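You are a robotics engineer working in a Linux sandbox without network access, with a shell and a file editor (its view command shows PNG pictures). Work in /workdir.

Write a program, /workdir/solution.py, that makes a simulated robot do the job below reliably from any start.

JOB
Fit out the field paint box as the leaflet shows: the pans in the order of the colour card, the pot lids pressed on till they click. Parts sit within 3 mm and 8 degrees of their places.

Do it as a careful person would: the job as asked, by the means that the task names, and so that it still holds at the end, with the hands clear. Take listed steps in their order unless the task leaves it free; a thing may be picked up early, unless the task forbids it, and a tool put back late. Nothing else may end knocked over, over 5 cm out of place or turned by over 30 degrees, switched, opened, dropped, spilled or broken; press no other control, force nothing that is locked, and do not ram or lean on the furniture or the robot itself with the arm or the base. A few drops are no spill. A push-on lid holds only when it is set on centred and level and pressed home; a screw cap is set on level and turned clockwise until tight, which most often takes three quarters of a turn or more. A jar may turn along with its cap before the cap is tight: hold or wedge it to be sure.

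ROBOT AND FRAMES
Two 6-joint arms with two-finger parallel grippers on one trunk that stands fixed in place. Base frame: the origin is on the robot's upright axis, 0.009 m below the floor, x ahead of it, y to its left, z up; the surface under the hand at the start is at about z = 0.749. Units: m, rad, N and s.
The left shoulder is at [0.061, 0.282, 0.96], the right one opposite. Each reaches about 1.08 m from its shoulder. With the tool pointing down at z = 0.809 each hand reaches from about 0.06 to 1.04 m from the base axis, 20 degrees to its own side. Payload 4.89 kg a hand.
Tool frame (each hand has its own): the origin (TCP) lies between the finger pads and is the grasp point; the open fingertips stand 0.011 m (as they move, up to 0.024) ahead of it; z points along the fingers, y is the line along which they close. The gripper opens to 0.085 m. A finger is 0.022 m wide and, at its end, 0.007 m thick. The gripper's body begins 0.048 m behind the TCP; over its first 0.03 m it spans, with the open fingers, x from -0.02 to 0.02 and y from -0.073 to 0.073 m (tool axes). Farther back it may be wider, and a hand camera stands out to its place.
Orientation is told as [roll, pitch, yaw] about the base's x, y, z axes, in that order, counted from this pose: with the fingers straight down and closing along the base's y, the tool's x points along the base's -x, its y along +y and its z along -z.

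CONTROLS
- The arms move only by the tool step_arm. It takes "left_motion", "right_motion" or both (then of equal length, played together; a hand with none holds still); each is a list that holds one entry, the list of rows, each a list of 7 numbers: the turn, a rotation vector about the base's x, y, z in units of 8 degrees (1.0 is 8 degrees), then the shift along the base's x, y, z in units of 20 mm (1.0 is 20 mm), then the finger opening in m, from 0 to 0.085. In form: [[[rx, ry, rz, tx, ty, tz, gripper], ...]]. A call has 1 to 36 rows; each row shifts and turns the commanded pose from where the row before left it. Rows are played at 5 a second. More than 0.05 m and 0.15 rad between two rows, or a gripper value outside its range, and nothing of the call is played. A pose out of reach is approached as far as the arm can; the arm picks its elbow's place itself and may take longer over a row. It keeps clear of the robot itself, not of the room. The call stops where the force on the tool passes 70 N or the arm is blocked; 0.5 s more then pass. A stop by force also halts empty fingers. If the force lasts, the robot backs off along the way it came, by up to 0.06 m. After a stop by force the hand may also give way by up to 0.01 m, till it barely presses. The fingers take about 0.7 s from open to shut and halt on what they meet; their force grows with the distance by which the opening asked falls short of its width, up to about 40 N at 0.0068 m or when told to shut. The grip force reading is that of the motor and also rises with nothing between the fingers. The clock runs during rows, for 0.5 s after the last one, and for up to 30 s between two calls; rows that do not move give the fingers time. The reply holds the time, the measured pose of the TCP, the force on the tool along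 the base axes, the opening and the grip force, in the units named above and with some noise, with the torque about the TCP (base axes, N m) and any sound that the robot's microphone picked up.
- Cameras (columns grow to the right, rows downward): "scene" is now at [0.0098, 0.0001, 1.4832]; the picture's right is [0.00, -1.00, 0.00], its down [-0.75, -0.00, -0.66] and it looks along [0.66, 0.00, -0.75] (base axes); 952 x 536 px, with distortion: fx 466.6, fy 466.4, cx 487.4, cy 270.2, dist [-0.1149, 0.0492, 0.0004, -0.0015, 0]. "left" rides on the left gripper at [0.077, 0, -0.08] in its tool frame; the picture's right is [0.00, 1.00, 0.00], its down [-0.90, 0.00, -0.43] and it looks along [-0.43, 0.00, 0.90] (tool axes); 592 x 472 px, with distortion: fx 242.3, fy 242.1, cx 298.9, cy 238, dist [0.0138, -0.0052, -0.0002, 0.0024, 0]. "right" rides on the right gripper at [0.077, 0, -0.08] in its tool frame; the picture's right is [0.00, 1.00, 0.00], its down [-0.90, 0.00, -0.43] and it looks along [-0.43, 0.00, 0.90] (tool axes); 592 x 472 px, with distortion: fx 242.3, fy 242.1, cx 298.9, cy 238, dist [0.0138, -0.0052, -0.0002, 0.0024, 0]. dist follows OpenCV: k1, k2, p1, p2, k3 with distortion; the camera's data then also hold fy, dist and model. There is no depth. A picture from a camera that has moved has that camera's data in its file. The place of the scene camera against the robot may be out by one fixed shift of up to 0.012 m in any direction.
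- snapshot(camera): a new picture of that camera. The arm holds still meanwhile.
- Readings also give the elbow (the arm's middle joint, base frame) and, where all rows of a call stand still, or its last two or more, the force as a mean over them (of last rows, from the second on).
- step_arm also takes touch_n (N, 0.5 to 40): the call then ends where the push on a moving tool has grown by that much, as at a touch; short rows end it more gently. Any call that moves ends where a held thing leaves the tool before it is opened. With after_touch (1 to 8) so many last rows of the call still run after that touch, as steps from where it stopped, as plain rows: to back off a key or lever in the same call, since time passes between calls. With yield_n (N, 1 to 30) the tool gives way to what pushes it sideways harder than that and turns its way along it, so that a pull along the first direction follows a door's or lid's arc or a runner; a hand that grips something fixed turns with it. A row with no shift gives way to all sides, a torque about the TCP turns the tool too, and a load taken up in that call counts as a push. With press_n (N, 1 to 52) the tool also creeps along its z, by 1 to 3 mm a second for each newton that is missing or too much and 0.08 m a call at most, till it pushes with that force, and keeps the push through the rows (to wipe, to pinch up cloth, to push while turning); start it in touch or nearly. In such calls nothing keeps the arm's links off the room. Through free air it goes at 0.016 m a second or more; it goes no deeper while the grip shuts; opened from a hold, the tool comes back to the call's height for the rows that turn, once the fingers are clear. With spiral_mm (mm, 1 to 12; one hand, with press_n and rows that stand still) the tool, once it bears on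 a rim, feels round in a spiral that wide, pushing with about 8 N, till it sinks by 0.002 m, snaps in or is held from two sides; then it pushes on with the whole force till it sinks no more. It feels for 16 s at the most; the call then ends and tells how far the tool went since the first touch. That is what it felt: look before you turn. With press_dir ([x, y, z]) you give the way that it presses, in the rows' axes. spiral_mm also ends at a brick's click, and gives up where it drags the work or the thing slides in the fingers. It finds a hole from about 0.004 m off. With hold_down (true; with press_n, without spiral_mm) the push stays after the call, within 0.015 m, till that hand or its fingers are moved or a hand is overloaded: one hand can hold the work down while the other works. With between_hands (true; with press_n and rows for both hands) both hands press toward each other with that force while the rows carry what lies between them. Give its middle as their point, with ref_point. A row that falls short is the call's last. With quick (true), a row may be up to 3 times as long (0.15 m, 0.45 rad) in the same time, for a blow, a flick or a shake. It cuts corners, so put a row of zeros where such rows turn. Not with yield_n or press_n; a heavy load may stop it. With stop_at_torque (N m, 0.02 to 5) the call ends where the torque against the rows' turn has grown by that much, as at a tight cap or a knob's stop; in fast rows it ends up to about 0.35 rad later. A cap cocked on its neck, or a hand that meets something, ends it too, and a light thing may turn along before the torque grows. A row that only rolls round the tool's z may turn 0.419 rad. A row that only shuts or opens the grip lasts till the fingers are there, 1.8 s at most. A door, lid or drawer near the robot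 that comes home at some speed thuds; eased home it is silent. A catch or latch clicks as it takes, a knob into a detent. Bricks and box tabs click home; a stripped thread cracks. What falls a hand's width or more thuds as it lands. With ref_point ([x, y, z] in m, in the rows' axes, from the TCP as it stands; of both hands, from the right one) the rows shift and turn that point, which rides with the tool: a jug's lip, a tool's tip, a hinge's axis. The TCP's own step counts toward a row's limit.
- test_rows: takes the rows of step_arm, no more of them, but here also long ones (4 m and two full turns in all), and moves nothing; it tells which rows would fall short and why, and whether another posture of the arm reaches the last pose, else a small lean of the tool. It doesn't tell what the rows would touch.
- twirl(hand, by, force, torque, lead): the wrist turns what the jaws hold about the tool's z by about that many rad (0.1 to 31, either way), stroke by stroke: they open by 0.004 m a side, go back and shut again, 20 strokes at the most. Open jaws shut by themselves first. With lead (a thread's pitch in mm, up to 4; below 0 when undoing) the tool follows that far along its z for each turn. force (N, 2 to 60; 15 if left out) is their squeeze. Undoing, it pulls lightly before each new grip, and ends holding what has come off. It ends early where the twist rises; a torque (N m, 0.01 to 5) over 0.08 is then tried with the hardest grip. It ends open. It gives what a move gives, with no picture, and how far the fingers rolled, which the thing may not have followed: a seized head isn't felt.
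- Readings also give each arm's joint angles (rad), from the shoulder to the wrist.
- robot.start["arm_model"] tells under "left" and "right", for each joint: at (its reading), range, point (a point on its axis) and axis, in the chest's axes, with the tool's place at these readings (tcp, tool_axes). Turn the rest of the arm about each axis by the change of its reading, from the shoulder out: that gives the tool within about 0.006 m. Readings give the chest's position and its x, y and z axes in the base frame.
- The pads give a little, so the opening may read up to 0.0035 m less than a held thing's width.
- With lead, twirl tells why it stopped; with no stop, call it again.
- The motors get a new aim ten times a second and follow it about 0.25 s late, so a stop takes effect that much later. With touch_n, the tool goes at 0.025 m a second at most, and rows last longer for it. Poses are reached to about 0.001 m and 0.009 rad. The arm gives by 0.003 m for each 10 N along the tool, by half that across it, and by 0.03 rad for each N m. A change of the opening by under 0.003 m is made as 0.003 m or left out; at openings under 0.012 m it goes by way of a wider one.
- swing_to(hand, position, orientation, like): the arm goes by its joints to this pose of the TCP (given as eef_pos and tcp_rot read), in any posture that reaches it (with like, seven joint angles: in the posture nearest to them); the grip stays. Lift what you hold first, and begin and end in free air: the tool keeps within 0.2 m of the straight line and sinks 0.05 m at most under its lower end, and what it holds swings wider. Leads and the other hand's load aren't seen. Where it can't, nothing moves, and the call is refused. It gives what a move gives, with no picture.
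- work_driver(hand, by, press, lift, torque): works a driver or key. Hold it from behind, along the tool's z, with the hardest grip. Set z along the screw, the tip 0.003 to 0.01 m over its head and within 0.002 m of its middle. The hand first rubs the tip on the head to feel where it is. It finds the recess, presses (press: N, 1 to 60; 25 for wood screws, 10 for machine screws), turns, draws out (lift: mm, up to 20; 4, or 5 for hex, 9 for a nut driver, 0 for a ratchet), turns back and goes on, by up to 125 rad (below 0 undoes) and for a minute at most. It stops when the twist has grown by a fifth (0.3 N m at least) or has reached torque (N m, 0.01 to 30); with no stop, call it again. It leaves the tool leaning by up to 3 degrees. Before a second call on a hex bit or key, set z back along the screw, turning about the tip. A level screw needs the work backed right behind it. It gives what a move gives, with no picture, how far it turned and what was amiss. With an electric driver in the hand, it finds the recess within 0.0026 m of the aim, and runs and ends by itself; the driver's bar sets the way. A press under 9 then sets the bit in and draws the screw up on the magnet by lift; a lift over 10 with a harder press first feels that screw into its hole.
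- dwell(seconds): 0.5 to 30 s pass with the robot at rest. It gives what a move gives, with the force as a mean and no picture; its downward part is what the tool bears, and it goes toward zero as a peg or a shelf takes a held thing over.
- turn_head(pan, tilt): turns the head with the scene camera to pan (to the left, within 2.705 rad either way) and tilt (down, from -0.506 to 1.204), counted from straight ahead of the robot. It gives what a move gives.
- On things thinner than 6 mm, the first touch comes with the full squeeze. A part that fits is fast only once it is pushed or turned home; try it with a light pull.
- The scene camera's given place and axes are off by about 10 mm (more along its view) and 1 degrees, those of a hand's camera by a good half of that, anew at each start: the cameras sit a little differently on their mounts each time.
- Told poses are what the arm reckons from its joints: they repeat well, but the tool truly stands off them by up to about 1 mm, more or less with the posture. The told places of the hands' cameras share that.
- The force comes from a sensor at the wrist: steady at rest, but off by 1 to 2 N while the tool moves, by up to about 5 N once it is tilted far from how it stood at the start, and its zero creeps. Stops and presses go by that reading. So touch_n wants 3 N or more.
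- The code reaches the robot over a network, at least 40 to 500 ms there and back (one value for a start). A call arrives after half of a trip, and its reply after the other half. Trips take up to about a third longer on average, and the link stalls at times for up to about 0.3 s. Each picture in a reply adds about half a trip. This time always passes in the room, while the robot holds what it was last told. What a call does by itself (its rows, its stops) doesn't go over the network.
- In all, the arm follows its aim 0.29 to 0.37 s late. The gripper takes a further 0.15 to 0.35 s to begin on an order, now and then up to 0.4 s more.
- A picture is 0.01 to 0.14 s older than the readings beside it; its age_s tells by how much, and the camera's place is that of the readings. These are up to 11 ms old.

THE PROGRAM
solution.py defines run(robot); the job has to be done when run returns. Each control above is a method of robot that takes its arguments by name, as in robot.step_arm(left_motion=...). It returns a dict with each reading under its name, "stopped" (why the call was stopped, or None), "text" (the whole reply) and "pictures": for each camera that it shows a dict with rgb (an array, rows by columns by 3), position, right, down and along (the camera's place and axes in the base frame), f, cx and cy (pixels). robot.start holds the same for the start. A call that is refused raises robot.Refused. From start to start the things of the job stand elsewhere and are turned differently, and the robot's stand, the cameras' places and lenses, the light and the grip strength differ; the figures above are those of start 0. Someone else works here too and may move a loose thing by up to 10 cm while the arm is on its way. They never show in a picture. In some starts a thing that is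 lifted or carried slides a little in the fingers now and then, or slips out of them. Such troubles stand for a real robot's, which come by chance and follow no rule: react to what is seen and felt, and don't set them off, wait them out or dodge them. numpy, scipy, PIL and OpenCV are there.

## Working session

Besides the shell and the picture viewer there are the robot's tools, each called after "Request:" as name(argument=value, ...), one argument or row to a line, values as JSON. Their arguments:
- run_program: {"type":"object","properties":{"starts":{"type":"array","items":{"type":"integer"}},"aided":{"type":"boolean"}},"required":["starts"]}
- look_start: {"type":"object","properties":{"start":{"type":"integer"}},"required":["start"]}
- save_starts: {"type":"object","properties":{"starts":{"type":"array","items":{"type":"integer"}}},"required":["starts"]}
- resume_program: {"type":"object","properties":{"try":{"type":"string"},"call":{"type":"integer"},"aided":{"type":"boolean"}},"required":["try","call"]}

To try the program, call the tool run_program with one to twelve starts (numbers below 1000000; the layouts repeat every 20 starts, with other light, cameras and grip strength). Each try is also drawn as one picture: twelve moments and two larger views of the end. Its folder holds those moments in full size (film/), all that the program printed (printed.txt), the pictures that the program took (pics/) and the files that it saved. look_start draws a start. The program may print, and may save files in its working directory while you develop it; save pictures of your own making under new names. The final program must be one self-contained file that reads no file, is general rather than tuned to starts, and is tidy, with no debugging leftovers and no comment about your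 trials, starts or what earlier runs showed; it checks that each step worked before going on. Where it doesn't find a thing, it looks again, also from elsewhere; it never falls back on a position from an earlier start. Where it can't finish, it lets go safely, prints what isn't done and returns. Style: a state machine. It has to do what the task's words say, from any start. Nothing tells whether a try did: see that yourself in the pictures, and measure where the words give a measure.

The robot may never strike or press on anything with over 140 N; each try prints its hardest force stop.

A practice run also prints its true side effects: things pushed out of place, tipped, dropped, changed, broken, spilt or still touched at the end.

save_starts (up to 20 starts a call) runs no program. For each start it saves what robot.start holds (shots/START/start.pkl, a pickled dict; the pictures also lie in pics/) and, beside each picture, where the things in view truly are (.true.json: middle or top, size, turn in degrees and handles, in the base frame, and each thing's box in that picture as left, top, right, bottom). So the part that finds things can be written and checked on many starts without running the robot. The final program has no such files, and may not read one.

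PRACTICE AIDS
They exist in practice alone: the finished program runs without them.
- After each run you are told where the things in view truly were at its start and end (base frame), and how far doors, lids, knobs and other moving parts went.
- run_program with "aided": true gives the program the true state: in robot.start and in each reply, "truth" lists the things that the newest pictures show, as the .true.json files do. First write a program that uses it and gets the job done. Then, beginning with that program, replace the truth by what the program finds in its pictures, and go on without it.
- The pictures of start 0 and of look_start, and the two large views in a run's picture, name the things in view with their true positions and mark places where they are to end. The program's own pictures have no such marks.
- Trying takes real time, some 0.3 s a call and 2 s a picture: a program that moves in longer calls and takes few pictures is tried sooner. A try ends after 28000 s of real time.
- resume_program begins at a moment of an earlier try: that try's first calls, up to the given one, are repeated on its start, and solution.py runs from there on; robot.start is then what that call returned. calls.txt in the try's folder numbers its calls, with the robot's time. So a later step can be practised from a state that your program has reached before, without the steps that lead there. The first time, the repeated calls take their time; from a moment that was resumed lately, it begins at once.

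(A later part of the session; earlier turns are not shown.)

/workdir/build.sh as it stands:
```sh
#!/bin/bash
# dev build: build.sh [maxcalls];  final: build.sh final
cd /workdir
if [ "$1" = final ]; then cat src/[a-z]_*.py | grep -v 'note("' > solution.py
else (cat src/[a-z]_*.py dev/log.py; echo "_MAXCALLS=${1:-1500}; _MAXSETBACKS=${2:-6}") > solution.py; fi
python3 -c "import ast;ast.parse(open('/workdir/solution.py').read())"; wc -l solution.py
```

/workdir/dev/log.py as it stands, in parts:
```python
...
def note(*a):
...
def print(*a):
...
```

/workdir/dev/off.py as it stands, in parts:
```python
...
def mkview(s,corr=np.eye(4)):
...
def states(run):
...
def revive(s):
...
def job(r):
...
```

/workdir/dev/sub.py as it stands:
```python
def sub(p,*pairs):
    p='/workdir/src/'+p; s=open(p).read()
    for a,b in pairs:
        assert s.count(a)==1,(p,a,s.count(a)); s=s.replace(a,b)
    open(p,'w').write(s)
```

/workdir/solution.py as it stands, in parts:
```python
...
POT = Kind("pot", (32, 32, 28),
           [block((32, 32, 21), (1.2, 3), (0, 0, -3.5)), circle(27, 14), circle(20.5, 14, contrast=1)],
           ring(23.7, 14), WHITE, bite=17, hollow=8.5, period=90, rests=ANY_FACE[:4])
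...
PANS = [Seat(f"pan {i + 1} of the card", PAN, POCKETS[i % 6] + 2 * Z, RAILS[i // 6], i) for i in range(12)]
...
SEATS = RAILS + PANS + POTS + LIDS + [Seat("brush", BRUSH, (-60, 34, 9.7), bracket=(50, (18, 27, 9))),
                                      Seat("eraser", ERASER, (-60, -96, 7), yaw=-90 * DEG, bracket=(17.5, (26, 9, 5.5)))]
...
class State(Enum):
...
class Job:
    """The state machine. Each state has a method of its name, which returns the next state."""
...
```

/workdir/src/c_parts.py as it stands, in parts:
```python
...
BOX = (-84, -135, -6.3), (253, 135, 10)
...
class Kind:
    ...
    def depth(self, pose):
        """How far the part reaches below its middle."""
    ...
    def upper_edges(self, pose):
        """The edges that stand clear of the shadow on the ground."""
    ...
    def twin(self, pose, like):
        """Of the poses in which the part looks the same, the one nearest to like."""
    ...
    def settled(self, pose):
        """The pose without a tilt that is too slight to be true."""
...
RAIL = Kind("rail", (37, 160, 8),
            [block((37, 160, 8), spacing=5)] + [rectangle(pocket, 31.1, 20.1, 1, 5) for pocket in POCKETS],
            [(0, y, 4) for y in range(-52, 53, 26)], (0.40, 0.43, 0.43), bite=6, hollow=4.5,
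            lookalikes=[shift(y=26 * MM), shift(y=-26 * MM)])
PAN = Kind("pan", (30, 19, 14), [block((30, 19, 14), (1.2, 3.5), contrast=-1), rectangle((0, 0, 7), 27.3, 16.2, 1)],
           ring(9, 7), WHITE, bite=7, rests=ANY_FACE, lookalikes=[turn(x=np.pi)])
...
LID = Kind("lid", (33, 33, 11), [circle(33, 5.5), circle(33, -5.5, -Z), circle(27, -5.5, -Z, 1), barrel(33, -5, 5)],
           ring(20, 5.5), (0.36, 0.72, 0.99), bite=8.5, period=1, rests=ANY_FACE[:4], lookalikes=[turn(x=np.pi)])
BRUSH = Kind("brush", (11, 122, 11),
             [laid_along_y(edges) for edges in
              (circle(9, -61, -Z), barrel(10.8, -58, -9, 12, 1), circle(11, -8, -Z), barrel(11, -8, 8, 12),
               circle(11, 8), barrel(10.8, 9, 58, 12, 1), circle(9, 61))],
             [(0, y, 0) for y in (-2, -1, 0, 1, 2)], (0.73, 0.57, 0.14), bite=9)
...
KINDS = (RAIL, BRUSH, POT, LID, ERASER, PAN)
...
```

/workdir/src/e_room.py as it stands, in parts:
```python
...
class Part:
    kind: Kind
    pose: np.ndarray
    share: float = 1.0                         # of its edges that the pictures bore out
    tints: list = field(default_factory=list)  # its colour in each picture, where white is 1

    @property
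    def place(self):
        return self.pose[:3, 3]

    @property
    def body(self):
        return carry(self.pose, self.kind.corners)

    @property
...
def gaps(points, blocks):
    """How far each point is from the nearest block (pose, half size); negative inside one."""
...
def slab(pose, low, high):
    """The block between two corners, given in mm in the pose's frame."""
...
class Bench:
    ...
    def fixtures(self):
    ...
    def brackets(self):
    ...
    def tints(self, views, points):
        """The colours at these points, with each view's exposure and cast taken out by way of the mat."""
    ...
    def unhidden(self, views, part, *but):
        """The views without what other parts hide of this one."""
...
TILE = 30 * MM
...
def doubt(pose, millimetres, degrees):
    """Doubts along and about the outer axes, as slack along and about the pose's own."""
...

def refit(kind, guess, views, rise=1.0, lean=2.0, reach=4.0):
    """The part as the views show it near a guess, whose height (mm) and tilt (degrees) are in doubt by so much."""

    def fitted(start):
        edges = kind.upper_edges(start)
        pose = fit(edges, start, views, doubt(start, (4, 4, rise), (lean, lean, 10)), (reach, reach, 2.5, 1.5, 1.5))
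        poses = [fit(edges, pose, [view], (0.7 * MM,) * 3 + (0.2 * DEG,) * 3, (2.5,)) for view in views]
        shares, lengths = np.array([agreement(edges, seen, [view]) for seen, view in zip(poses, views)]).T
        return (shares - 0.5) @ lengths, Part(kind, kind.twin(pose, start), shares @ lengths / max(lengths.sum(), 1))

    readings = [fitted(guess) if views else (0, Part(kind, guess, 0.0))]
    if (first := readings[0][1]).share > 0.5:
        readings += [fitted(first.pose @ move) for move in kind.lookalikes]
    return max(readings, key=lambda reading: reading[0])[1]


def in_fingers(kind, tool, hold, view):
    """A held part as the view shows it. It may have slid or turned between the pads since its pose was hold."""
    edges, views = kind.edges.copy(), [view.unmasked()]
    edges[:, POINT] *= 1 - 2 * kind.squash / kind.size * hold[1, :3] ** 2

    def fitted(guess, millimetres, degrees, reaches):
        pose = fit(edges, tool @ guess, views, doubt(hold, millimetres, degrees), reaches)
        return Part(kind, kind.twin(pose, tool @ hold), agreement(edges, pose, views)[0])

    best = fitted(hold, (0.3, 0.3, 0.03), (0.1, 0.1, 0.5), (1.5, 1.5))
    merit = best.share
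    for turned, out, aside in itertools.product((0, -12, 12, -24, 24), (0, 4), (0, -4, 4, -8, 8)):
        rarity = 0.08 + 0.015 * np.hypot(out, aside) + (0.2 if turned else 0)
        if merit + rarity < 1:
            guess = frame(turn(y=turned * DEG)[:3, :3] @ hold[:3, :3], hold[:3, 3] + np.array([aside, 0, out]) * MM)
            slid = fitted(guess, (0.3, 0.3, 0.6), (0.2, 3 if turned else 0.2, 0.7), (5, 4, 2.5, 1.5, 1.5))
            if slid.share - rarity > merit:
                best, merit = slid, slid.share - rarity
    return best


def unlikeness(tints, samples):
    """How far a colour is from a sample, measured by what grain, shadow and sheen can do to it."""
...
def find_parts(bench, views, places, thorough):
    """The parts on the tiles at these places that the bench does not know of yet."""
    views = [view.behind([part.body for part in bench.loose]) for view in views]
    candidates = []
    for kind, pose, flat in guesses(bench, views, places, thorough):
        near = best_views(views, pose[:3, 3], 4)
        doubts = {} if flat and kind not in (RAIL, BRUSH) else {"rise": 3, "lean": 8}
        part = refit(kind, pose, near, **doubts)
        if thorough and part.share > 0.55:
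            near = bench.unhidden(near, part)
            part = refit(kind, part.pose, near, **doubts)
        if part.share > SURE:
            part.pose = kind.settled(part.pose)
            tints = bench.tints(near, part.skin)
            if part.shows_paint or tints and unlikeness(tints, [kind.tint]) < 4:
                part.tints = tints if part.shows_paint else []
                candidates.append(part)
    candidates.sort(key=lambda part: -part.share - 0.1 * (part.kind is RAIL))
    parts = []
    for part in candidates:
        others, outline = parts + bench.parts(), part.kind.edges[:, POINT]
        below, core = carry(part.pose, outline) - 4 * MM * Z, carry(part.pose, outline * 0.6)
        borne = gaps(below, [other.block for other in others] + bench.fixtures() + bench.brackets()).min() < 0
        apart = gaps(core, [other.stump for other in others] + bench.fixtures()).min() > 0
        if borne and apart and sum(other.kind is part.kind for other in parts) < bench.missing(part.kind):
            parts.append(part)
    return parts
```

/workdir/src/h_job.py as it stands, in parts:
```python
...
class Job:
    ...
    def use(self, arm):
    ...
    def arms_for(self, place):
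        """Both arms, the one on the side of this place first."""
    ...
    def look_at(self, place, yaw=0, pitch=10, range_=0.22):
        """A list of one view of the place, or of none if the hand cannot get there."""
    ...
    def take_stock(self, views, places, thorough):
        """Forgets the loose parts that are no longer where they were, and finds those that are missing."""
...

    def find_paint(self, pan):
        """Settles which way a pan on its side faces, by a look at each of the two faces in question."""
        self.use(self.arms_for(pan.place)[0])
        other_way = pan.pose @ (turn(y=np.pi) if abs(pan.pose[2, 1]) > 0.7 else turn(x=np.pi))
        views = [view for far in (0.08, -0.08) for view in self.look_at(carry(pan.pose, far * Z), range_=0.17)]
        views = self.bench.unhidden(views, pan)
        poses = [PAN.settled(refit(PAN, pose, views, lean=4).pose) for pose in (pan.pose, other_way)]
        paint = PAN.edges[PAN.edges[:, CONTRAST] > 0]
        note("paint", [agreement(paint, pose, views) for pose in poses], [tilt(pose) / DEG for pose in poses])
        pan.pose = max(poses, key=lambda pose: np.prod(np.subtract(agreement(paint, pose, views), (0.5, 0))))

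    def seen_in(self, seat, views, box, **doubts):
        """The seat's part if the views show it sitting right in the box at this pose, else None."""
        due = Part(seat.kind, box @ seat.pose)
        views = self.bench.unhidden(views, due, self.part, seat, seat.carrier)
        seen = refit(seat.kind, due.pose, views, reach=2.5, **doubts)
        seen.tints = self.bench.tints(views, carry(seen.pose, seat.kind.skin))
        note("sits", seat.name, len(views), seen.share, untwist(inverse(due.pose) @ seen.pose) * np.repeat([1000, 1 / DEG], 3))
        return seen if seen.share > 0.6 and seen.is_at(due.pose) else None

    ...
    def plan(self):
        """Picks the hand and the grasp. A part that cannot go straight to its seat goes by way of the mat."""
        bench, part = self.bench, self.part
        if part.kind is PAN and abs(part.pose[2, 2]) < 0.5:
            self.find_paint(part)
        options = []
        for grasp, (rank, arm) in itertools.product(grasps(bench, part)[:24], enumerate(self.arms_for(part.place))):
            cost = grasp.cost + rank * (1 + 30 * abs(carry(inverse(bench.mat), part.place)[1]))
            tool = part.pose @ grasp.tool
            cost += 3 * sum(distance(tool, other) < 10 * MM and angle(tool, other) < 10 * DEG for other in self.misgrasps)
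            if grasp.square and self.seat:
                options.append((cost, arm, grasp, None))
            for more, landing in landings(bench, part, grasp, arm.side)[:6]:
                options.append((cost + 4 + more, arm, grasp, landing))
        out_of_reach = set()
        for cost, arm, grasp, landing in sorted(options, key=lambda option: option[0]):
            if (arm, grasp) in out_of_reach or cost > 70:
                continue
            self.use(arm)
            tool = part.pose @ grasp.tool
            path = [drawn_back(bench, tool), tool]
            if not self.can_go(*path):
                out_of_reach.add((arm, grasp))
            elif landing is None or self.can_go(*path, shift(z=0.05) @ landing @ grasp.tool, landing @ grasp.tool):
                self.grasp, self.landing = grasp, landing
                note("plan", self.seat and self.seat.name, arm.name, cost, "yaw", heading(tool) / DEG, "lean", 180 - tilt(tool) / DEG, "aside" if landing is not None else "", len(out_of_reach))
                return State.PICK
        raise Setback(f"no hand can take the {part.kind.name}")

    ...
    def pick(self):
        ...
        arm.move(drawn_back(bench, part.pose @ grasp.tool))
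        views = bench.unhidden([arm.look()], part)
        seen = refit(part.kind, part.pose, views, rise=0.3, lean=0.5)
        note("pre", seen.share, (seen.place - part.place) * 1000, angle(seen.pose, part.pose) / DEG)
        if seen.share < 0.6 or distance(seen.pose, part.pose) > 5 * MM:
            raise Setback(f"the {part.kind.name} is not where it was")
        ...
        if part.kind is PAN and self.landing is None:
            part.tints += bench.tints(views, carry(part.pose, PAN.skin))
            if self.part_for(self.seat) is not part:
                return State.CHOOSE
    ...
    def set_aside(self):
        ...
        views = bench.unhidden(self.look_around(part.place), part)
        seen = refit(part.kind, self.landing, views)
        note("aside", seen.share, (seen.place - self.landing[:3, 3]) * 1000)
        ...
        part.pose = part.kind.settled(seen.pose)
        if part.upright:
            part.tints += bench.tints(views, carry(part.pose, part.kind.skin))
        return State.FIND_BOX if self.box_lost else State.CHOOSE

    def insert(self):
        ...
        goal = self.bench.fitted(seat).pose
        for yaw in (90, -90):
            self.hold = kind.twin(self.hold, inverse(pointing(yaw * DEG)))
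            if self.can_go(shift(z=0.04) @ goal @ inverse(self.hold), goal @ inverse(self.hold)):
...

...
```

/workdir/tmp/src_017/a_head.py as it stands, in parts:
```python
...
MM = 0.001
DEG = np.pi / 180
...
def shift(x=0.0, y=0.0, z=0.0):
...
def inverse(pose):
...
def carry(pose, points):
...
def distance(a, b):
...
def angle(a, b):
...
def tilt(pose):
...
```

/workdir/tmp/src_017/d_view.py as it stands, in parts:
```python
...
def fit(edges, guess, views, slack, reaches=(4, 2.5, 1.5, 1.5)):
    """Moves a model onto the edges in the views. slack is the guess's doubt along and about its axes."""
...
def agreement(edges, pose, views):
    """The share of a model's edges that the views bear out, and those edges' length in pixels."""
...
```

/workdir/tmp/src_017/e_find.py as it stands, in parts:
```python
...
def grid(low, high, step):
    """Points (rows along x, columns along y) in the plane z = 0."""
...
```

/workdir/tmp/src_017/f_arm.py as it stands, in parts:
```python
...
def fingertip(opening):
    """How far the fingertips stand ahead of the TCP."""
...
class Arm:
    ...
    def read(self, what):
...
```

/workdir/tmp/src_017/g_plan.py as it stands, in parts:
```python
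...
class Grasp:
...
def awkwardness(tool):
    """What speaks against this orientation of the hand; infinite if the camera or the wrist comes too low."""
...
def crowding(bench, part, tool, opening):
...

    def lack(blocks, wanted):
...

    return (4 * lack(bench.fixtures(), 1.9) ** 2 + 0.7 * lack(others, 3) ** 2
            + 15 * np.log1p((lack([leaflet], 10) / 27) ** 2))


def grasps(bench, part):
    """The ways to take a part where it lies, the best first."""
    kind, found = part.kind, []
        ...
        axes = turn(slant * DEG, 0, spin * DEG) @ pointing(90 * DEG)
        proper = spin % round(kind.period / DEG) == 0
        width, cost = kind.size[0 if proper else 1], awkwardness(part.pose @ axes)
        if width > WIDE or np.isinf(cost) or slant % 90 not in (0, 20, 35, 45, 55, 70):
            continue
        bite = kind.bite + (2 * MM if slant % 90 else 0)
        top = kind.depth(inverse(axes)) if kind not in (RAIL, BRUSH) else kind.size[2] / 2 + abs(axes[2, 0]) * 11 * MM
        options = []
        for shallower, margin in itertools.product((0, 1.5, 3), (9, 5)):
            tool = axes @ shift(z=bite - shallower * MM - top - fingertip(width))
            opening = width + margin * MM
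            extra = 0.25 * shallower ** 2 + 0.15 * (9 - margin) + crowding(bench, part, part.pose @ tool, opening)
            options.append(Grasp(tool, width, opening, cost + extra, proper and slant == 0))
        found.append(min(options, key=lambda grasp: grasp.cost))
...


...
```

View /workdir/tmp/a.png

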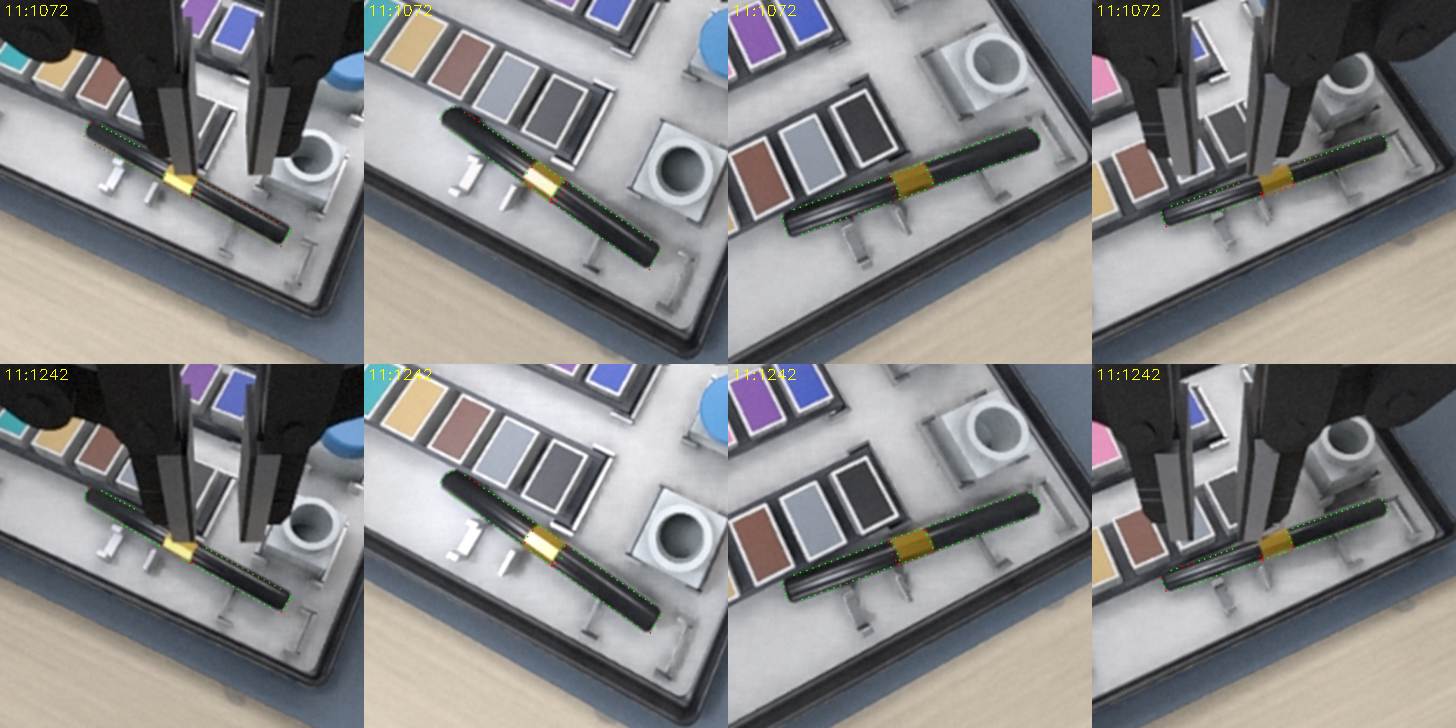

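```bash
cd /workdir/dev && export OMP_NUM_THREADS=1 && python3 - <<'E'
from sub import sub
s=open('/workdir/src/e_room.py').read()
a=s.index('def refit('); b=s.index('def in_fingers(')
s=s[:a]+'''def refit(kind, guess, views, rise=1.0, lean=2.0, reach=4.0):
    """The part as the views show it near a guess, whose height (mm) and tilt (degrees) are in doubt by so much."""
    if not views:
        return Part(kind, guess, 0.0)
    edges = kind.upper_edges(guess)
    pose = fit(edges, guess, views, doubt(guess, (4, 4, rise), (lean, lean, 10)), (reach, reach, 2.5, 1.5, 1.5))
    poses = [fit(edges, pose, [view], (0.7 * MM,) * 3 + (0.2 * DEG,) * 3, (2.5,)) for view in views]
    shares, lengths = np.array([agreement(edges, seen, [view]) for seen, view in zip(poses, views)]).T
    return Part(kind, kind.twin(pose, guess), shares @ lengths / max(lengths.sum(), 1), length=lengths.sum())


def reread(kind, guess, views, **doubts):
    """As refit, but the poses in which the part looks nearly the same are weighed too."""
    first = refit(kind, guess, views, **doubts)
    others = [refit(kind, first.pose @ move, views, **doubts) for move in kind.lookalikes if first.share > 0.5]
    return max([first] + others, key=lambda part: (part.share - 0.5) * part.length)


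'''+s[b:]
open('/workdir/src/e_room.py','w').write(s)
sub('e_room.py',
("""    tints: list = field(default_factory=list)  # its colour in each picture, where white is 1
""","""    tints: list = field(default_factory=list)  # its colour in each picture, where white is 1
    length: float = 0.0                        # of its edges in the pictures, in pixels
"""),
("""        part = refit(kind, pose, near, **doubts)
        if thorough and part.share > 0.55:
            near = bench.unhidden(near, part)
            part = refit(kind, part.pose, near, **doubts)
""","""        part = refit(kind, pose, near, **doubts)
        if part.share > 0.55 and (thorough or kind is RAIL):
            near = bench.unhidden(near, part)
            part = reread(kind, part.pose, near, **doubts)
"""),
("if part.shows_paint or tints and unlikeness(tints, [kind.tint]) < 4:","if part.shows_paint or any(unlikeness([tint], [kind.tint]) < 3.5 for tint in tints):"))
sub('g_plan.py',
("""    return (4 * lack(bench.fixtures(), 1.9) ** 2 + 0.7 * lack(others, 3) ** 2
""","""    return (4 * lack(bench.fixtures(), 1.9) ** 2 + 0.7 * lack(others, 3) ** 2 + 0.5 * lack(bench.brackets(), 1) ** 2
"""),
('''def grasps(bench, part):
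''','''def purchase(kind, axes):
    """The width that the fingers take with the tool in these axes, and where their tips go from the part's middle."""
    sine, cosine, crosswise = axes[2, 0], -axes[2, 2], abs(axes[1, 1]) > 0.5
    if kind is LID:  # the pads meet it on a line through its middle, so a slanting pad takes it with a corner
        return kind.size[0], shift(16 * MM * sine * cosine, 0, kind.bite - kind.size[2] / 2)
    if kind is RAIL and crosswise and cosine > 0.99:  # by the wall between its middle pockets
        return 5.9 * MM, shift(z=-0.5 * MM)
    top = kind.size[2] / 2 + abs(sine) * 11 * MM if kind in (RAIL, BRUSH) else kind.depth(inverse(axes))
    return kind.size[int(crosswise)], shift(z=kind.bite - top + (2 * MM if abs(sine * cosine) > 0.1 else 0))


def grasps(bench, part):
'''),
("""        proper = spin % round(kind.period / DEG) == 0
        width, cost = kind.size[0 if proper else 1], awkwardness(part.pose @ axes)
""","""        (width, tips), cost = purchase(kind, axes), awkwardness(part.pose @ axes)
"""),
("""        bite = kind.bite + (2 * MM if slant % 90 else 0)
        top = kind.depth(inverse(axes)) if kind not in (RAIL, BRUSH) else kind.size[2] / 2 + abs(axes[2, 0]) * 11 * MM
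        options = []
""","""        square = slant == 0 and (kind is RAIL or spin % round(kind.period / DEG) == 0)
        cost += 12 if width < 10 * MM else 0
        options = []
"""),
("tool = axes @ shift(z=bite - shallower * MM - top - fingertip(width))","tool = axes @ tips @ shift(z=-shallower * MM - fingertip(width))"),
("cost + extra, proper and slant == 0))","cost + extra, square))"))
s=open('/workdir/src/h_job.py').read()
a=s.index('    def find_paint('); b=s.index('    def seen_in(')
s=s[:a]+'''    def find_top(self, part):
        """Settles which way a part on its side faces, by a look at each of the two faces in question."""
        self.use(self.arms_for(part.place)[0])
        views = [view for far in (0.08, -0.08) for view in self.look_at(carry(part.pose, far * Z), range_=0.17)]
        seen = reread(part.kind, part.pose, self.bench.unhidden(views, part), lean=4)
        note("top", seen.share, angle(seen.pose, part.pose) / DEG)
        if seen.share > 0.6:
            part.pose = part.kind.settled(seen.pose)

'''+s[b:]
open('/workdir/src/h_job.py','w').write(s)
sub('h_job.py',
("""        if part.kind is PAN and abs(part.pose[2, 2]) < 0.5:
            self.find_paint(part)
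""","""        if part.kind.lookalikes and abs(part.pose[2, 2]) < 0.5:
            self.find_top(part)
"""),
("seen = refit(part.kind, self.landing, views)","seen = reread(part.kind, self.landing, views)"),
("""        if part.upright:
            part.tints += bench.tints(views, carry(part.pose, part.kind.skin))
""","""        if part.shows_paint:
            part.tints += bench.tints(views, part.skin)
"""),
("part.tints += bench.tints(views, carry(part.pose, PAN.skin))","part.tints += bench.tints(views, part.skin)"),
("seen.tints = self.bench.tints(views, carry(seen.pose, seat.kind.skin))","seen.tints = self.bench.tints(views, seen.skin)"),
("        for yaw in (90, -90):\n            self.hold","        for yaw in (60, -60):\n            self.hold"))
E
grep -h -A12 " paint " ../runs/01[2-7]*/notes.txt | grep -E " paint | aside |##|plan" | head -40
(python3 bm.py a 11:563 11:1072 11:1242 12:164 15:788 14:191 14:215 14:475 14:707 15:153 15:309 15:716 > ../tmp/o1.txt 2>&1 &  python3 bm.py b 16:151 16:174 16:547 16:636 17:378 17:580 17:635 17:96 17:277 11:81 11:1454 15:96 15:550 > ../tmp/o2.txt 2>&1; wait); cat ../tmp/o1.txt ../tmp/o2.txt
```

```text
391 paint [[0.04 115.31] [1.00 27.83]] [90.00 90.00]
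393 plan pan 1 of the card left 12.84 yaw 19.87 lean 0.00 aside 0
410 aside 1.00 [-0.53 -0.08 0.39]
416 paint [[0.84 103.42] [0.07 104.35]] [90.00 90.00]
418 plan pan 1 of the card left 7.68 yaw -90.14 lean 55.00 aside 0
435 aside 0.43 [0.53 -0.42 1.16]
435 ## SET_ASIDE: the pan did not stay as it was put down
454 paint [[1.00 101.19] [0.36 105.85]] [90.00 90.00]
456 plan pan 1 of the card left 7.61 yaw 102.94 lean 55.00 aside 0
473 aside 0.49 [-0.74 -0.43 1.13]
473 ## SET_ASIDE: the pan did not stay as it was put down
481 ## cut
481 ## real 660 cpu 278
417 paint [[0.07 84.89] [0.93 82.04]] [90.00 90.00]
419 plan pan 1 of the card left 7.45 yaw 90.40 lean 55.00 aside 0
436 aside 0.44 [-1.52 0.77 0.73]
436 ## SET_ASIDE: the pan did not stay as it was put down
451 plan pan 1 of the card left 15.40 yaw -20.44 lean 55.00 aside 0
474 paint [[0.24 82.42] [0.73 85.63]] [90.00 90.00]
476 plan pan 1 of the card left 7.35 yaw -89.12 lean 55.00 aside 0
481 ## cut
481 ## real 749 cpu 331
411 paint [[0.00 83.87] [0.80 84.76]] [90.00 90.00]
413 plan pan 1 of the card left 7.31 yaw -92.15 lean 55.00 aside 0
430 aside 0.51 [0.14 0.33 0.47]
430 ## SET_ASIDE: the pan did not stay as it was put down
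445 plan pan 1 of the card left 15.17 yaw -20.30 lean 55.00 aside 0
418 ## The paint box is fitted out.
418 ## real 565 cpu 56
132 paint [[0.73 83.54] [0.00 85.77]] [90.00 90.00]
134 plan None right 13.21 yaw -89.52 lean 0.00 aside 2
157 aside 0.16 [3.30 1.59 -0.39]
157 ## SET_ASIDE: the pan did not stay as it was put down
171 plan pan 1 of the card right 0.00 yaw -0.33 lean 0.00  0
340 paint [[1.00 83.87] [0.23 83.86]] [90.00 90.00]
342 plan None left 7.32 yaw 90.26 lean 55.00 aside 0
365 aside 0.99 [-0.07 0.01 0.43]
366 plan pan 7 of the card left 0.03 yaw -43.79 lean 0.00  0
619 ## The paint box is fitted out.
619 ## real 825 cpu 70
11:563 ['lid'] [('lid', 0.96, [11.0, -2.0, 15.0], 143)] 21
11:1072 ['brush'] [('brush', 0.9, [-47.0, -42.0, 8.0], 3)] 68
11:1242 ['brush'] [('brush', 0.93, [-46.0, -42.0, 8.0], 3)] 57
12:164 ['rail'] [('rail', 0.96, [44.0, 33.0, 8.0], 0)] 23
15:788 ['lid'] [('lid', 0.87, [-11.0, -121.0, 17.0], 90)] 14
14:191 ['pan'] [('pan', 0.95, [14.0, -57.0, 11.0], 180)] 32
14:215 ['pan'] [('pan', 0.93, [14.0, -57.0, 9.0], 180)] 27
14:475 ['pan'] [('pan', 0.97, [-14.0, 24.0, 18.0], 180)] 29
14:707 ['pot'] [('pot', 0.93, [81.0, -170.0, 10.0], 90)] 17
15:153 ['pan'] [('pan', 0.99, [-19.0, -17.0, 15.0], 180)] 36
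15:309 ['pan'] [('pan', 1.0, [-7.0, 51.0, 15.0], 0)] 38
15:716 ['pot'] [('pot', 0.9, [108.0, 46.0, 21.0], 33)] 29
16:151 ['pan'] [('pan', 0.96, [18.0, 21.0, 12.0], 170)] 35
16:174 ['pan'] [('pan', 0.98, [-23.0, 101.0, 15.0], 180)] 24
16:547 ['pot'] [('pot', 0.89, [16.0, -59.0, 18.0], 116)] 32
16:636 ['lid'] [('lid', 0.93, [47.0, -142.0, 11.0], 132)] 16
17:378 ['pan'] [('pan', 1.0, [10.0, 27.0, 13.0], 22)] 32
17:580 ['pot'] [('pot', 0.78, [70.0, -124.0, 28.0], 35)] 16
17:635 ['lid'] [('lid', 1.0, [47.0, -180.0, -0.0], 180)] 14
17:96 ['rail'] [('rail', 0.96, [-10.0, 11.0, 7.0], 2)] 22
17:277 ['pan'] [('pan', 0.99, [52.0, 47.0, 16.0], 0)] 29
11:81 ['rail'] [('rail', 0.97, [69.0, 83.0, 17.0], 12)] 20
11:1454 ['eraser'] [('eraser', 0.95, [-7.0, 41.0, 24.0], 0)] 36
15:96 ['rail'] [('rail', 0.95, [-15.0, 34.0, 4.0], 0)] 25
15:550 ['pan'] [('pan', 0.87, [8.0, -122.0, 9.0], 90)] 25
```

```bash
cd /workdir/dev && export OMP_NUM_THREADS=1 && python3 - <<'E'
from sub import sub
sub('e_room.py',("if part.share > 0.55 and (thorough or kind is RAIL):","if part.share > 0.55:"))
E
cat > fs.py <<'E'
"""fs.py run...: redo the first survey offline"""
from off import *
import off
off.note=lambda *a: None
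for run in sys.argv[1:]:
    S=states(run); ns=[]
    for n in S:
        if 'survey' in S[n]['stack']: ns.append(n)
        elif ns: break
    last=S[n]; r=revive(last); old=r.bench.loose; r.bench.loose=[]; j=job(r); t=time.time()
    for hand,side in (('left',1),('right',-1)):
        V=[mkview(S[k]['snap'],last['corr'][hand]) for k in ns if S[k]['snap'][1]==hand]
        tiles = grid((-0.245, -0.015), (0.2, 0.47), TILE).reshape(-1, 3); places = carry(r.bench.mat, tiles * [1, side, 1])
        j.take_stock(V, places[gaps(places + 5 * MM * Z, [slab(r.bench.box, *BOX)]) > 0], False)
    P=r.bench.loose; d=[min(distance(p.pose,o.pose) for o in old if o.kind is p.kind)*1000 for p in P]
    print(run,len(old),len(P),'minshare %.2f maxtilt %.0f maxd %.1f'%(min(p.share for p in P),max(tilt(p.pose) for p in P)/DEG,max(d)),round(time.time()-t),'s',
      {k.name:round(max(min(unlikeness([x],[k.tint]) for x in r.bench.tints([mkview(S[q]['snap'],last['corr'][S[q]['snap'][1]]) for q in ns if S[q]['snap'][1]!='scene'],p.skin)) for p in P if p.kind is k),1) for k in KINDS if k is not PAN},flush=True)
E
(python3 fs.py 015_start0 015_start3 015_start9 015_start18 016_start1 016_start2 017_start11 017_start12 > ../tmp/o1.txt 2>&1 & python3 fs.py 016_start4 016_start5 016_start6 016_start7 016_start8 016_start10 017_start14 017_start15 > ../tmp/o2.txt 2>&1; wait); cat ../tmp/o1.txt ../tmp/o2.txt
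```

```text
015_start0 20 20 minshare 0.83 maxtilt 27 maxd 0.2 24 s {'rail': 0.4, 'brush': 0.6, 'pot': 0.3, 'lid': 1.6, 'eraser': 0.3}
015_start3 20 20 minshare 0.82 maxtilt 30 maxd 0.3 27 s {'rail': 0.6, 'brush': 0.3, 'pot': 0.7, 'lid': 0.8, 'eraser': 0.2}
015_start9 20 20 minshare 0.90 maxtilt 90 maxd 0.2 24 s {'rail': 0.6, 'brush': 0.2, 'pot': 1.1, 'lid': 0.2, 'eraser': 0.2}
015_start18 20 20 minshare 0.84 maxtilt 180 maxd 1.9 24 s {'rail': 0.5, 'brush': 1.7, 'pot': 0.9, 'lid': 0.6, 'eraser': 0.4}
016_start1 20 20 minshare 0.89 maxtilt 31 maxd 0.2 28 s {'rail': 0.6, 'brush': 1.1, 'pot': 0.4, 'lid': 0.7, 'eraser': 0.4}
016_start2 20 20 minshare 0.89 maxtilt 0 maxd 0.3 26 s {'rail': 1.0, 'brush': 0.5, 'pot': 0.6, 'lid': 0.5, 'eraser': 0.3}
017_start11 20 20 minshare 0.91 maxtilt 90 maxd 1.0 24 s {'rail': 0.7, 'brush': 0.4, 'pot': 0.4, 'lid': 0.7, 'eraser': 0.4}
017_start12 20 20 minshare 0.81 maxtilt 90 maxd 1.5 35 s {'rail': 0.5, 'brush': 0.5, 'pot': 0.6, 'lid': 0.7, 'eraser': 0.3}
016_start4 20 20 minshare 0.87 maxtilt 21 maxd 0.2 34 s {'rail': 0.5, 'brush': 0.6, 'pot': 0.7, 'lid': 1.3, 'eraser': 0.3}
016_start5 20 20 minshare 0.83 maxtilt 25 maxd 0.3 29 s {'rail': 0.5, 'brush': 0.6, 'pot': 0.5, 'lid': 0.6, 'eraser': 0.2}
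016_start6 20 20 minshare 0.82 maxtilt 0 maxd 0.7 24 s {'rail': 0.5, 'brush': 1.2, 'pot': 0.9, 'lid': 0.5, 'eraser': 0.3}
016_start7 20 20 minshare 0.82 maxtilt 90 maxd 1.1 28 s {'rail': 0.6, 'brush': 1.3, 'pot': 1.9, 'lid': 0.4, 'eraser': 0.1}
016_start8 20 20 minshare 0.91 maxtilt 0 maxd 0.2 30 s {'rail': 0.8, 'brush': 0.6, 'pot': 0.4, 'lid': 1.7, 'eraser': 0.2}
016_start10 20 20 minshare 0.81 maxtilt 0 maxd 0.4 28 s {'rail': 0.4, 'brush': 0.7, 'pot': 0.9, 'lid': 0.5, 'eraser': 0.3}
017_start14 20 20 minshare 0.91 maxtilt 90 maxd 0.3 31 s {'rail': 0.5, 'brush': 1.2, 'pot': 0.5, 'lid': 0.8, 'eraser': 0.1}
017_start15 20 20 minshare 0.82 maxtilt 0 maxd 0.4 24 s {'rail': 0.6, 'brush': 0.4, 'pot': 0.6, 'lid': 0.5, 'eraser': 0.3}
```

```bash
cd /workdir/dev && export OMP_NUM_THREADS=1 && cat >> fs.py <<'E'
    for p in P:
        o=min((o for o in old if o.kind is p.kind),key=lambda o:distance(o.pose,p.pose))
        if tilt(p.pose)>0.02 or tilt(o.pose)>0.02: print('   ',p.kind.name,'share %.2f tilt %.0f | old share %.2f tilt %.0f'%(p.share,tilt(p.pose)/DEG,o.share,tilt(o.pose)/DEG),np.median(o.tints,0) if o.tints else '',(p.place-o.place)*1000)
E
(python3 fs.py 015_start0 015_start9 015_start18  > ../tmp/o1.txt 2>&1 & python3 fs.py 016_start4 016_start7 017_start12 > ../tmp/o2.txt 2>&1; wait); cat ../tmp/o1.txt ../tmp/o2.txt | cut -c1-150; diff ../tmp/src_017/e_room.py ../src/e_room.py | tail -60
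```

```text
015_start0 20 20 minshare 0.83 maxtilt 27 maxd 0.2 22 s {'rail': 0.4, 'brush': 0.6, 'pot': 0.3, 'lid': 1.6, 'eraser': 0.3}
    lid share 1.00 tilt 21 | old share 1.00 tilt 21 [0.24 0.58 0.87] [-0.    0.01  0.02]
    pan share 0.83 tilt 27 | old share 0.83 tilt 27 [0.75 0.24 0.21] [-0.    0.    0.02]
015_start9 20 20 minshare 0.90 maxtilt 90 maxd 0.2 23 s {'rail': 0.6, 'brush': 0.2, 'pot': 1.1, 'lid': 0.2, 'eraser': 0.2}
    pan share 0.96 tilt 90 | old share 0.94 tilt 90  [-0.06 -0.    0.01]
    pan share 0.97 tilt 21 | old share 0.96 tilt 21 [0.18 0.3  0.79] [ 0.01 -0.    0.01]
015_start18 20 20 minshare 0.84 maxtilt 180 maxd 1.9 23 s {'rail': 0.5, 'brush': 1.7, 'pot': 0.9, 'lid': 0.6, 'eraser': 0.4}
    pan share 0.99 tilt 18 | old share 0.99 tilt 18 [0.15 0.15 0.16] [-0.03  0.06  0.02]
    pan share 0.98 tilt 180 | old share 0.96 tilt 180  [-0.35  0.2   1.89]
    pan share 0.88 tilt 37 | old share 0.87 tilt 36 [0.47 0.33 0.28] [ 0.   -0.04 -0.03]
016_start4 20 20 minshare 0.87 maxtilt 21 maxd 0.2 32 s {'rail': 0.5, 'brush': 0.6, 'pot': 0.7, 'lid': 1.3, 'eraser': 0.3}
    lid share 1.00 tilt 21 | old share 1.00 tilt 21 [0.25 0.61 0.93] [-0.01 -0.01 -0.  ]
    pan share 0.91 tilt 17 | old share 0.90 tilt 17 [0.09 0.19 0.68] [0.   0.01 0.03]
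016_start7 20 20 minshare 0.82 maxtilt 90 maxd 1.1 27 s {'rail': 0.6, 'brush': 1.3, 'pot': 1.9, 'lid': 0.4, 'eraser': 0.1}
    pan share 0.98 tilt 23 | old share 0.98 tilt 23 [0.14 0.14 0.15] [ 0.01  0.03 -0.  ]
    pan share 0.82 tilt 90 | old share 0.85 tilt 90  [-0.61 -0.81  0.35]
017_start12 20 20 minshare 0.81 maxtilt 90 maxd 1.5 34 s {'rail': 0.5, 'brush': 0.5, 'pot': 0.6, 'lid': 0.7, 'eraser': 0.3}
    pan share 0.95 tilt 20 | old share 0.95 tilt 20 [0.86 0.72 0.41] [0.02 0.05 0.03]
    pan share 0.89 tilt 90 | old share 0.87 tilt 90  [0.81 1.24 0.24]
    pan share 1.00 tilt 29 | old share 1.00 tilt 30 [0.23 0.56 0.26] [-0.01  0.03  0.01]
    pan share 0.81 tilt 30 | old share 0.81 tilt 30 [0.26 0.31 0.63] [-0.01 -0.01 -0.02]
---
>     return scores[i, j], shift(*SHIFTS[j]) @ poses[i]
183c199,206
<     return Part(kind, kind.twin(pose, guess), shares @ lengths / max(lengths.sum(), 1))
---
>     return Part(kind, kind.twin(pose, guess), shares @ lengths / max(lengths.sum(), 1), length=lengths.sum())
> 
> 
> def reread(kind, guess, views, **doubts):
>     """As refit, but the poses in which the part looks nearly the same are weighed too."""
>     first = refit(kind, guess, views, **doubts)
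>     others = [refit(kind, first.pose @ move, views, **doubts) for move in kind.lookalikes if first.share > 0.5]
>     return max([first] + others, key=lambda part: (part.share - 0.5) * part.length)
216c239
<     """Where missing parts may lie on the tiles at these places: each as its kind and a rough pose."""
---
>     """Where missing parts may lie on the tiles at these places: each as its kind, a rough pose and if it is flat."""
221a245
>             relief = bench.heights(place + SHIFTS)
223c247
<                 found = [search_tile(kind, rest, ground, leans, near)
---
>                 found = [(*search_tile(kind, rest, ground, leans, relief, near), len(leans) == 1)
225c249
<                          for ground, leans in grounds if len(leans) == 1 or thorough or kind not in (RAIL, BRUSH)]
---
>                          for ground, leans in grounds]
227c251
<                 yield from ((kind, pose) for score, pose in found[:6] if score > 0.52)
---
>                 yield from ((kind, pose, flat) for score, pose, flat in found[:10 if thorough else 6] if score > 0.52)
230c254
<             yield part.kind, part.pose
---
>             yield part.kind, part.pose, False
237c261
<     for kind, pose in guesses(bench, views, places, thorough):
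---
>     for kind, pose, flat in guesses(bench, views, places, thorough):
239,240c263,267
<         flat = angle(pose, squared(pose, Z)) < DEG and kind not in (RAIL, BRUSH)
<         part = refit(kind, pose, near) if flat else refit(kind, pose, near, rise=3, lean=8)
---
>         doubts = {} if flat and kind not in (RAIL, BRUSH) else {"rise": 3, "lean": 8}
>         part = refit(kind, pose, near, **doubts)
>         if part.share > 0.55:
>             near = bench.unhidden(near, part)
>             part = reread(kind, part.pose, near, **doubts)
243,245c270,272
<             if part.upright or kind is not PAN:
<                 part.tints = bench.tints(near, carry(part.pose, kind.skin))
<             if kind is PAN or part.tints and unlikeness(part.tints, [kind.tint]) < 4:
---
>             tints = bench.tints(near, part.skin)
>             if part.shows_paint or any(unlikeness([tint], [kind.tint]) < 3.5 for tint in tints):
>                 part.tints = tints if part.shows_paint else []
252c279
<         borne = gaps(below, [other.block for other in others] + bench.fixtures()).min() < 0
---
>         borne = gaps(below, [other.block for other in others] + bench.fixtures() + bench.brackets()).min() < 0
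```

```bash
cd /workdir && cat > dev/t_grasp.py <<'E'


_gr=grasps; _ld=landings; _ch=Job.choose; _G={'flip':False,'done':0}
def grasps(bench,part):
    G=_gr(bench,part)
    return [g for g in G if g.width<0.01] if part.kind is RAIL else G
def landings(bench,part,grasp,side):
    L=_ld(bench,part,grasp,side)
    if _G['flip']: L=sorted([(c+16-16*tilt(p)/(90*DEG),p) for c,p in L],key=lambda l:l[0])
    return L
def _choose(j):
    j.given_up|=set(PANS)|{SEATS[-1],SEATS[-2]}
    if len(j.bench.seated)==2 and _G['done']<2:
        kind=(LID,POT)[_G['done']]
        parts=sorted((p for p in j.bench.loose if p.kind is kind),key=lambda p:-tilt(p.pose))
        if parts and tilt(parts[0].pose)<3:
            _G['flip']=True; j.seat,j.part=None,parts[0]; return State.PLAN
        _G['done']+=1; _G['flip']=False; note('FLIPPED'); return State.CHOOSE
    return _ch(j)
Job.choose=_choose
E
./build.sh 700 6 && cat dev/t_grasp.py >> solution.py
```

```text
1641 solution.py
```

Request:
run_program(
  starts=[6,8],
)

```text
start 6: the program ran to its end; ended at 1128 s after 700 calls; force stops 0; side effects: none; picture: runs/018_start6/film.png
truly, at the start (base frame, m): pan rail middle [0.683, 0.308, 0.75], turned -89.0 degrees; pan rail middle [0.661, -0.385, 0.75], turned -96.0 degrees; yellow watercolour pan middle [0.494, -0.43, 0.753], turned 18.0 degrees; orange watercolour pan middle [0.354, -0.092, 0.744], turned 27.0 degrees; red watercolour pan middle [0.49, -0.209, 0.753], turned -5.0 degrees; pink watercolour pan middle [0.364, 0.114, 0.744], turned -25.0 degrees; purple watercolour pan middle [0.424, 0.205, 0.753], turned 178.0 degrees; blue watercolour pan middle [0.354, -0.164, 0.744], turned -136.0 degrees; teal watercolour pan middle [0.51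, 0.327, 0.753], turned 178.0 degrees; green watercolour pan middle [0.429, -0.339, 0.753], turned -56.0 degrees; beige watercolour pan middle [0.377, 0.167, 0.744], turned -38.0 degrees; brown watercolour pan middle [0.319, -0.289, 0.744], turned -72.0 degrees; grey watercolour pan middle [0.375, -0.38, 0.753], turned -2.0 degrees; black watercolour pan middle [0.391, 0.293, 0.744], turned -42.0 degrees; water pot middle [0.727, 0.117, 0.76], turned -67.0 degrees; water pot middle [0.647, -0.265, 0.76], turned 173.0 degrees
truly, at the end (base frame, m): pan rail middle [0.541, 0.002, 0.756], turned -96.0 degrees; pan rail middle [0.481, 0.009, 0.756], turned -97.0 degrees; yellow watercolour pan middle [0.494, -0.43, 0.753], turned 18.0 degrees; orange watercolour pan middle [0.354, -0.092, 0.744], turned 27.0 degrees; red watercolour pan middle [0.49, -0.21, 0.753], turned -5.0 degrees; pink watercolour pan middle [0.364, 0.114, 0.744], turned -25.0 degrees; purple watercolour pan middle [0.424, 0.205, 0.753], turned 178.0 degrees; blue watercolour pan middle [0.354, -0.164, 0.744], turned -136.0 degrees; teal watercolour pan middle [0.51, 0.327, 0.753], turned 178.0 degrees; green watercolour pan middle [0.429, -0.339, 0.753], turned -56.0 degrees; beige watercolour pan middle [0.377, 0.167, 0.744], turned -38.0 degrees; brown watercolour pan middle [0.319, -0.289, 0.744], turned -72.0 degrees; grey watercolour pan middle [0.375, -0.38, 0.753], turned -2.0 degrees; black watercolour pan middle [0.391, 0.293, 0.744], turned -42.0 degrees; water pot middle [0.727, 0.117, 0.76], turned -67.0 degrees; water pot middle [0.647, -0.265, 0.76], turned 173.0 degrees
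cut
real 843 cpu 108

start 8: the program ran to its end; ended at 990 s after 700 calls; force stops 0; side effects: none; picture: runs/018_start8/film.png
truly, at the start (base frame, m): pan rail middle [0.749, 0.268, 0.755], turned 75.0 degrees; pan rail middle [0.683, -0.368, 0.755], turned 134.0 degrees; yellow watercolour pan middle [0.376, -0.205, 0.749], turned 107.0 degrees; orange watercolour pan middle [0.459, 0.332, 0.758], turned 33.0 degrees; red watercolour pan middle [0.433, -0.375, 0.758], turned -164.0 degrees; pink watercolour pan middle [0.548, 0.36, 0.758], turned -153.0 degrees; purple watercolour pan middle [0.466, 0.259, 0.758], turned -110.0 degrees; blue watercolour pan middle [0.556, -0.229, 0.758], turned 46.0 degrees; teal watercolour pan middle [0.4, 0.163, 0.749], turned -37.0 degrees; green watercolour pan middle [0.531, -0.292, 0.758], turned -95.0 degrees; beige watercolour pan middle [0.392, 0.073, 0.749], turned -172.0 degrees; brown watercolour pan middle [0.397, -0.112, 0.749], turned 120.0 degrees; grey watercolour pan middle [0.439, -0.31, 0.758], turned 4.0 degrees; black watercolour pan middle [0.385, -0.008, 0.749], turned 93.0 degrees; water pot middle [0.621, 0.2, 0.765], turned -99.0 degrees; water pot middle [0.674, -0.227, 0.765], turned -157.0 degrees
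truly, at the end (base frame, m): pan rail middle [0.578, 0.04, 0.761], turned 88.0 degrees; pan rail middle [0.517, 0.043, 0.761], turned 88.0 degrees; yellow watercolour pan middle [0.376, -0.205, 0.749], turned 107.0 degrees; orange watercolour pan middle [0.459, 0.332, 0.758], turned 33.0 degrees; red watercolour pan middle [0.433, -0.375, 0.758], turned -164.0 degrees; pink watercolour pan middle [0.548, 0.36, 0.758], turned -153.0 degrees; purple watercolour pan middle [0.466, 0.259, 0.758], turned -110.0 degrees; blue watercolour pan middle [0.556, -0.229, 0.758], turned 46.0 degrees; teal watercolour pan middle [0.4, 0.163, 0.749], turned -37.0 degrees; green watercolour pan middle [0.531, -0.292, 0.758], turned -95.0 degrees; beige watercolour pan middle [0.392, 0.073, 0.749], turned -172.0 degrees; brown watercolour pan middle [0.397, -0.112, 0.749], turned 120.0 degrees; grey watercolour pan middle [0.439, -0.31, 0.758], turned 4.0 degrees; black watercolour pan middle [0.385, -0.008, 0.749], turned 93.0 degrees; water pot middle [0.621, 0.2, 0.765], turned -99.0 degrees; water pot middle [0.674, -0.227, 0.765], turned -157.0 degrees
INSERT: the left arm stopped in row 12 (left hand): the held thing left the tool; the commanded pose is now the measured one
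cut
real 792 cpu 135
```

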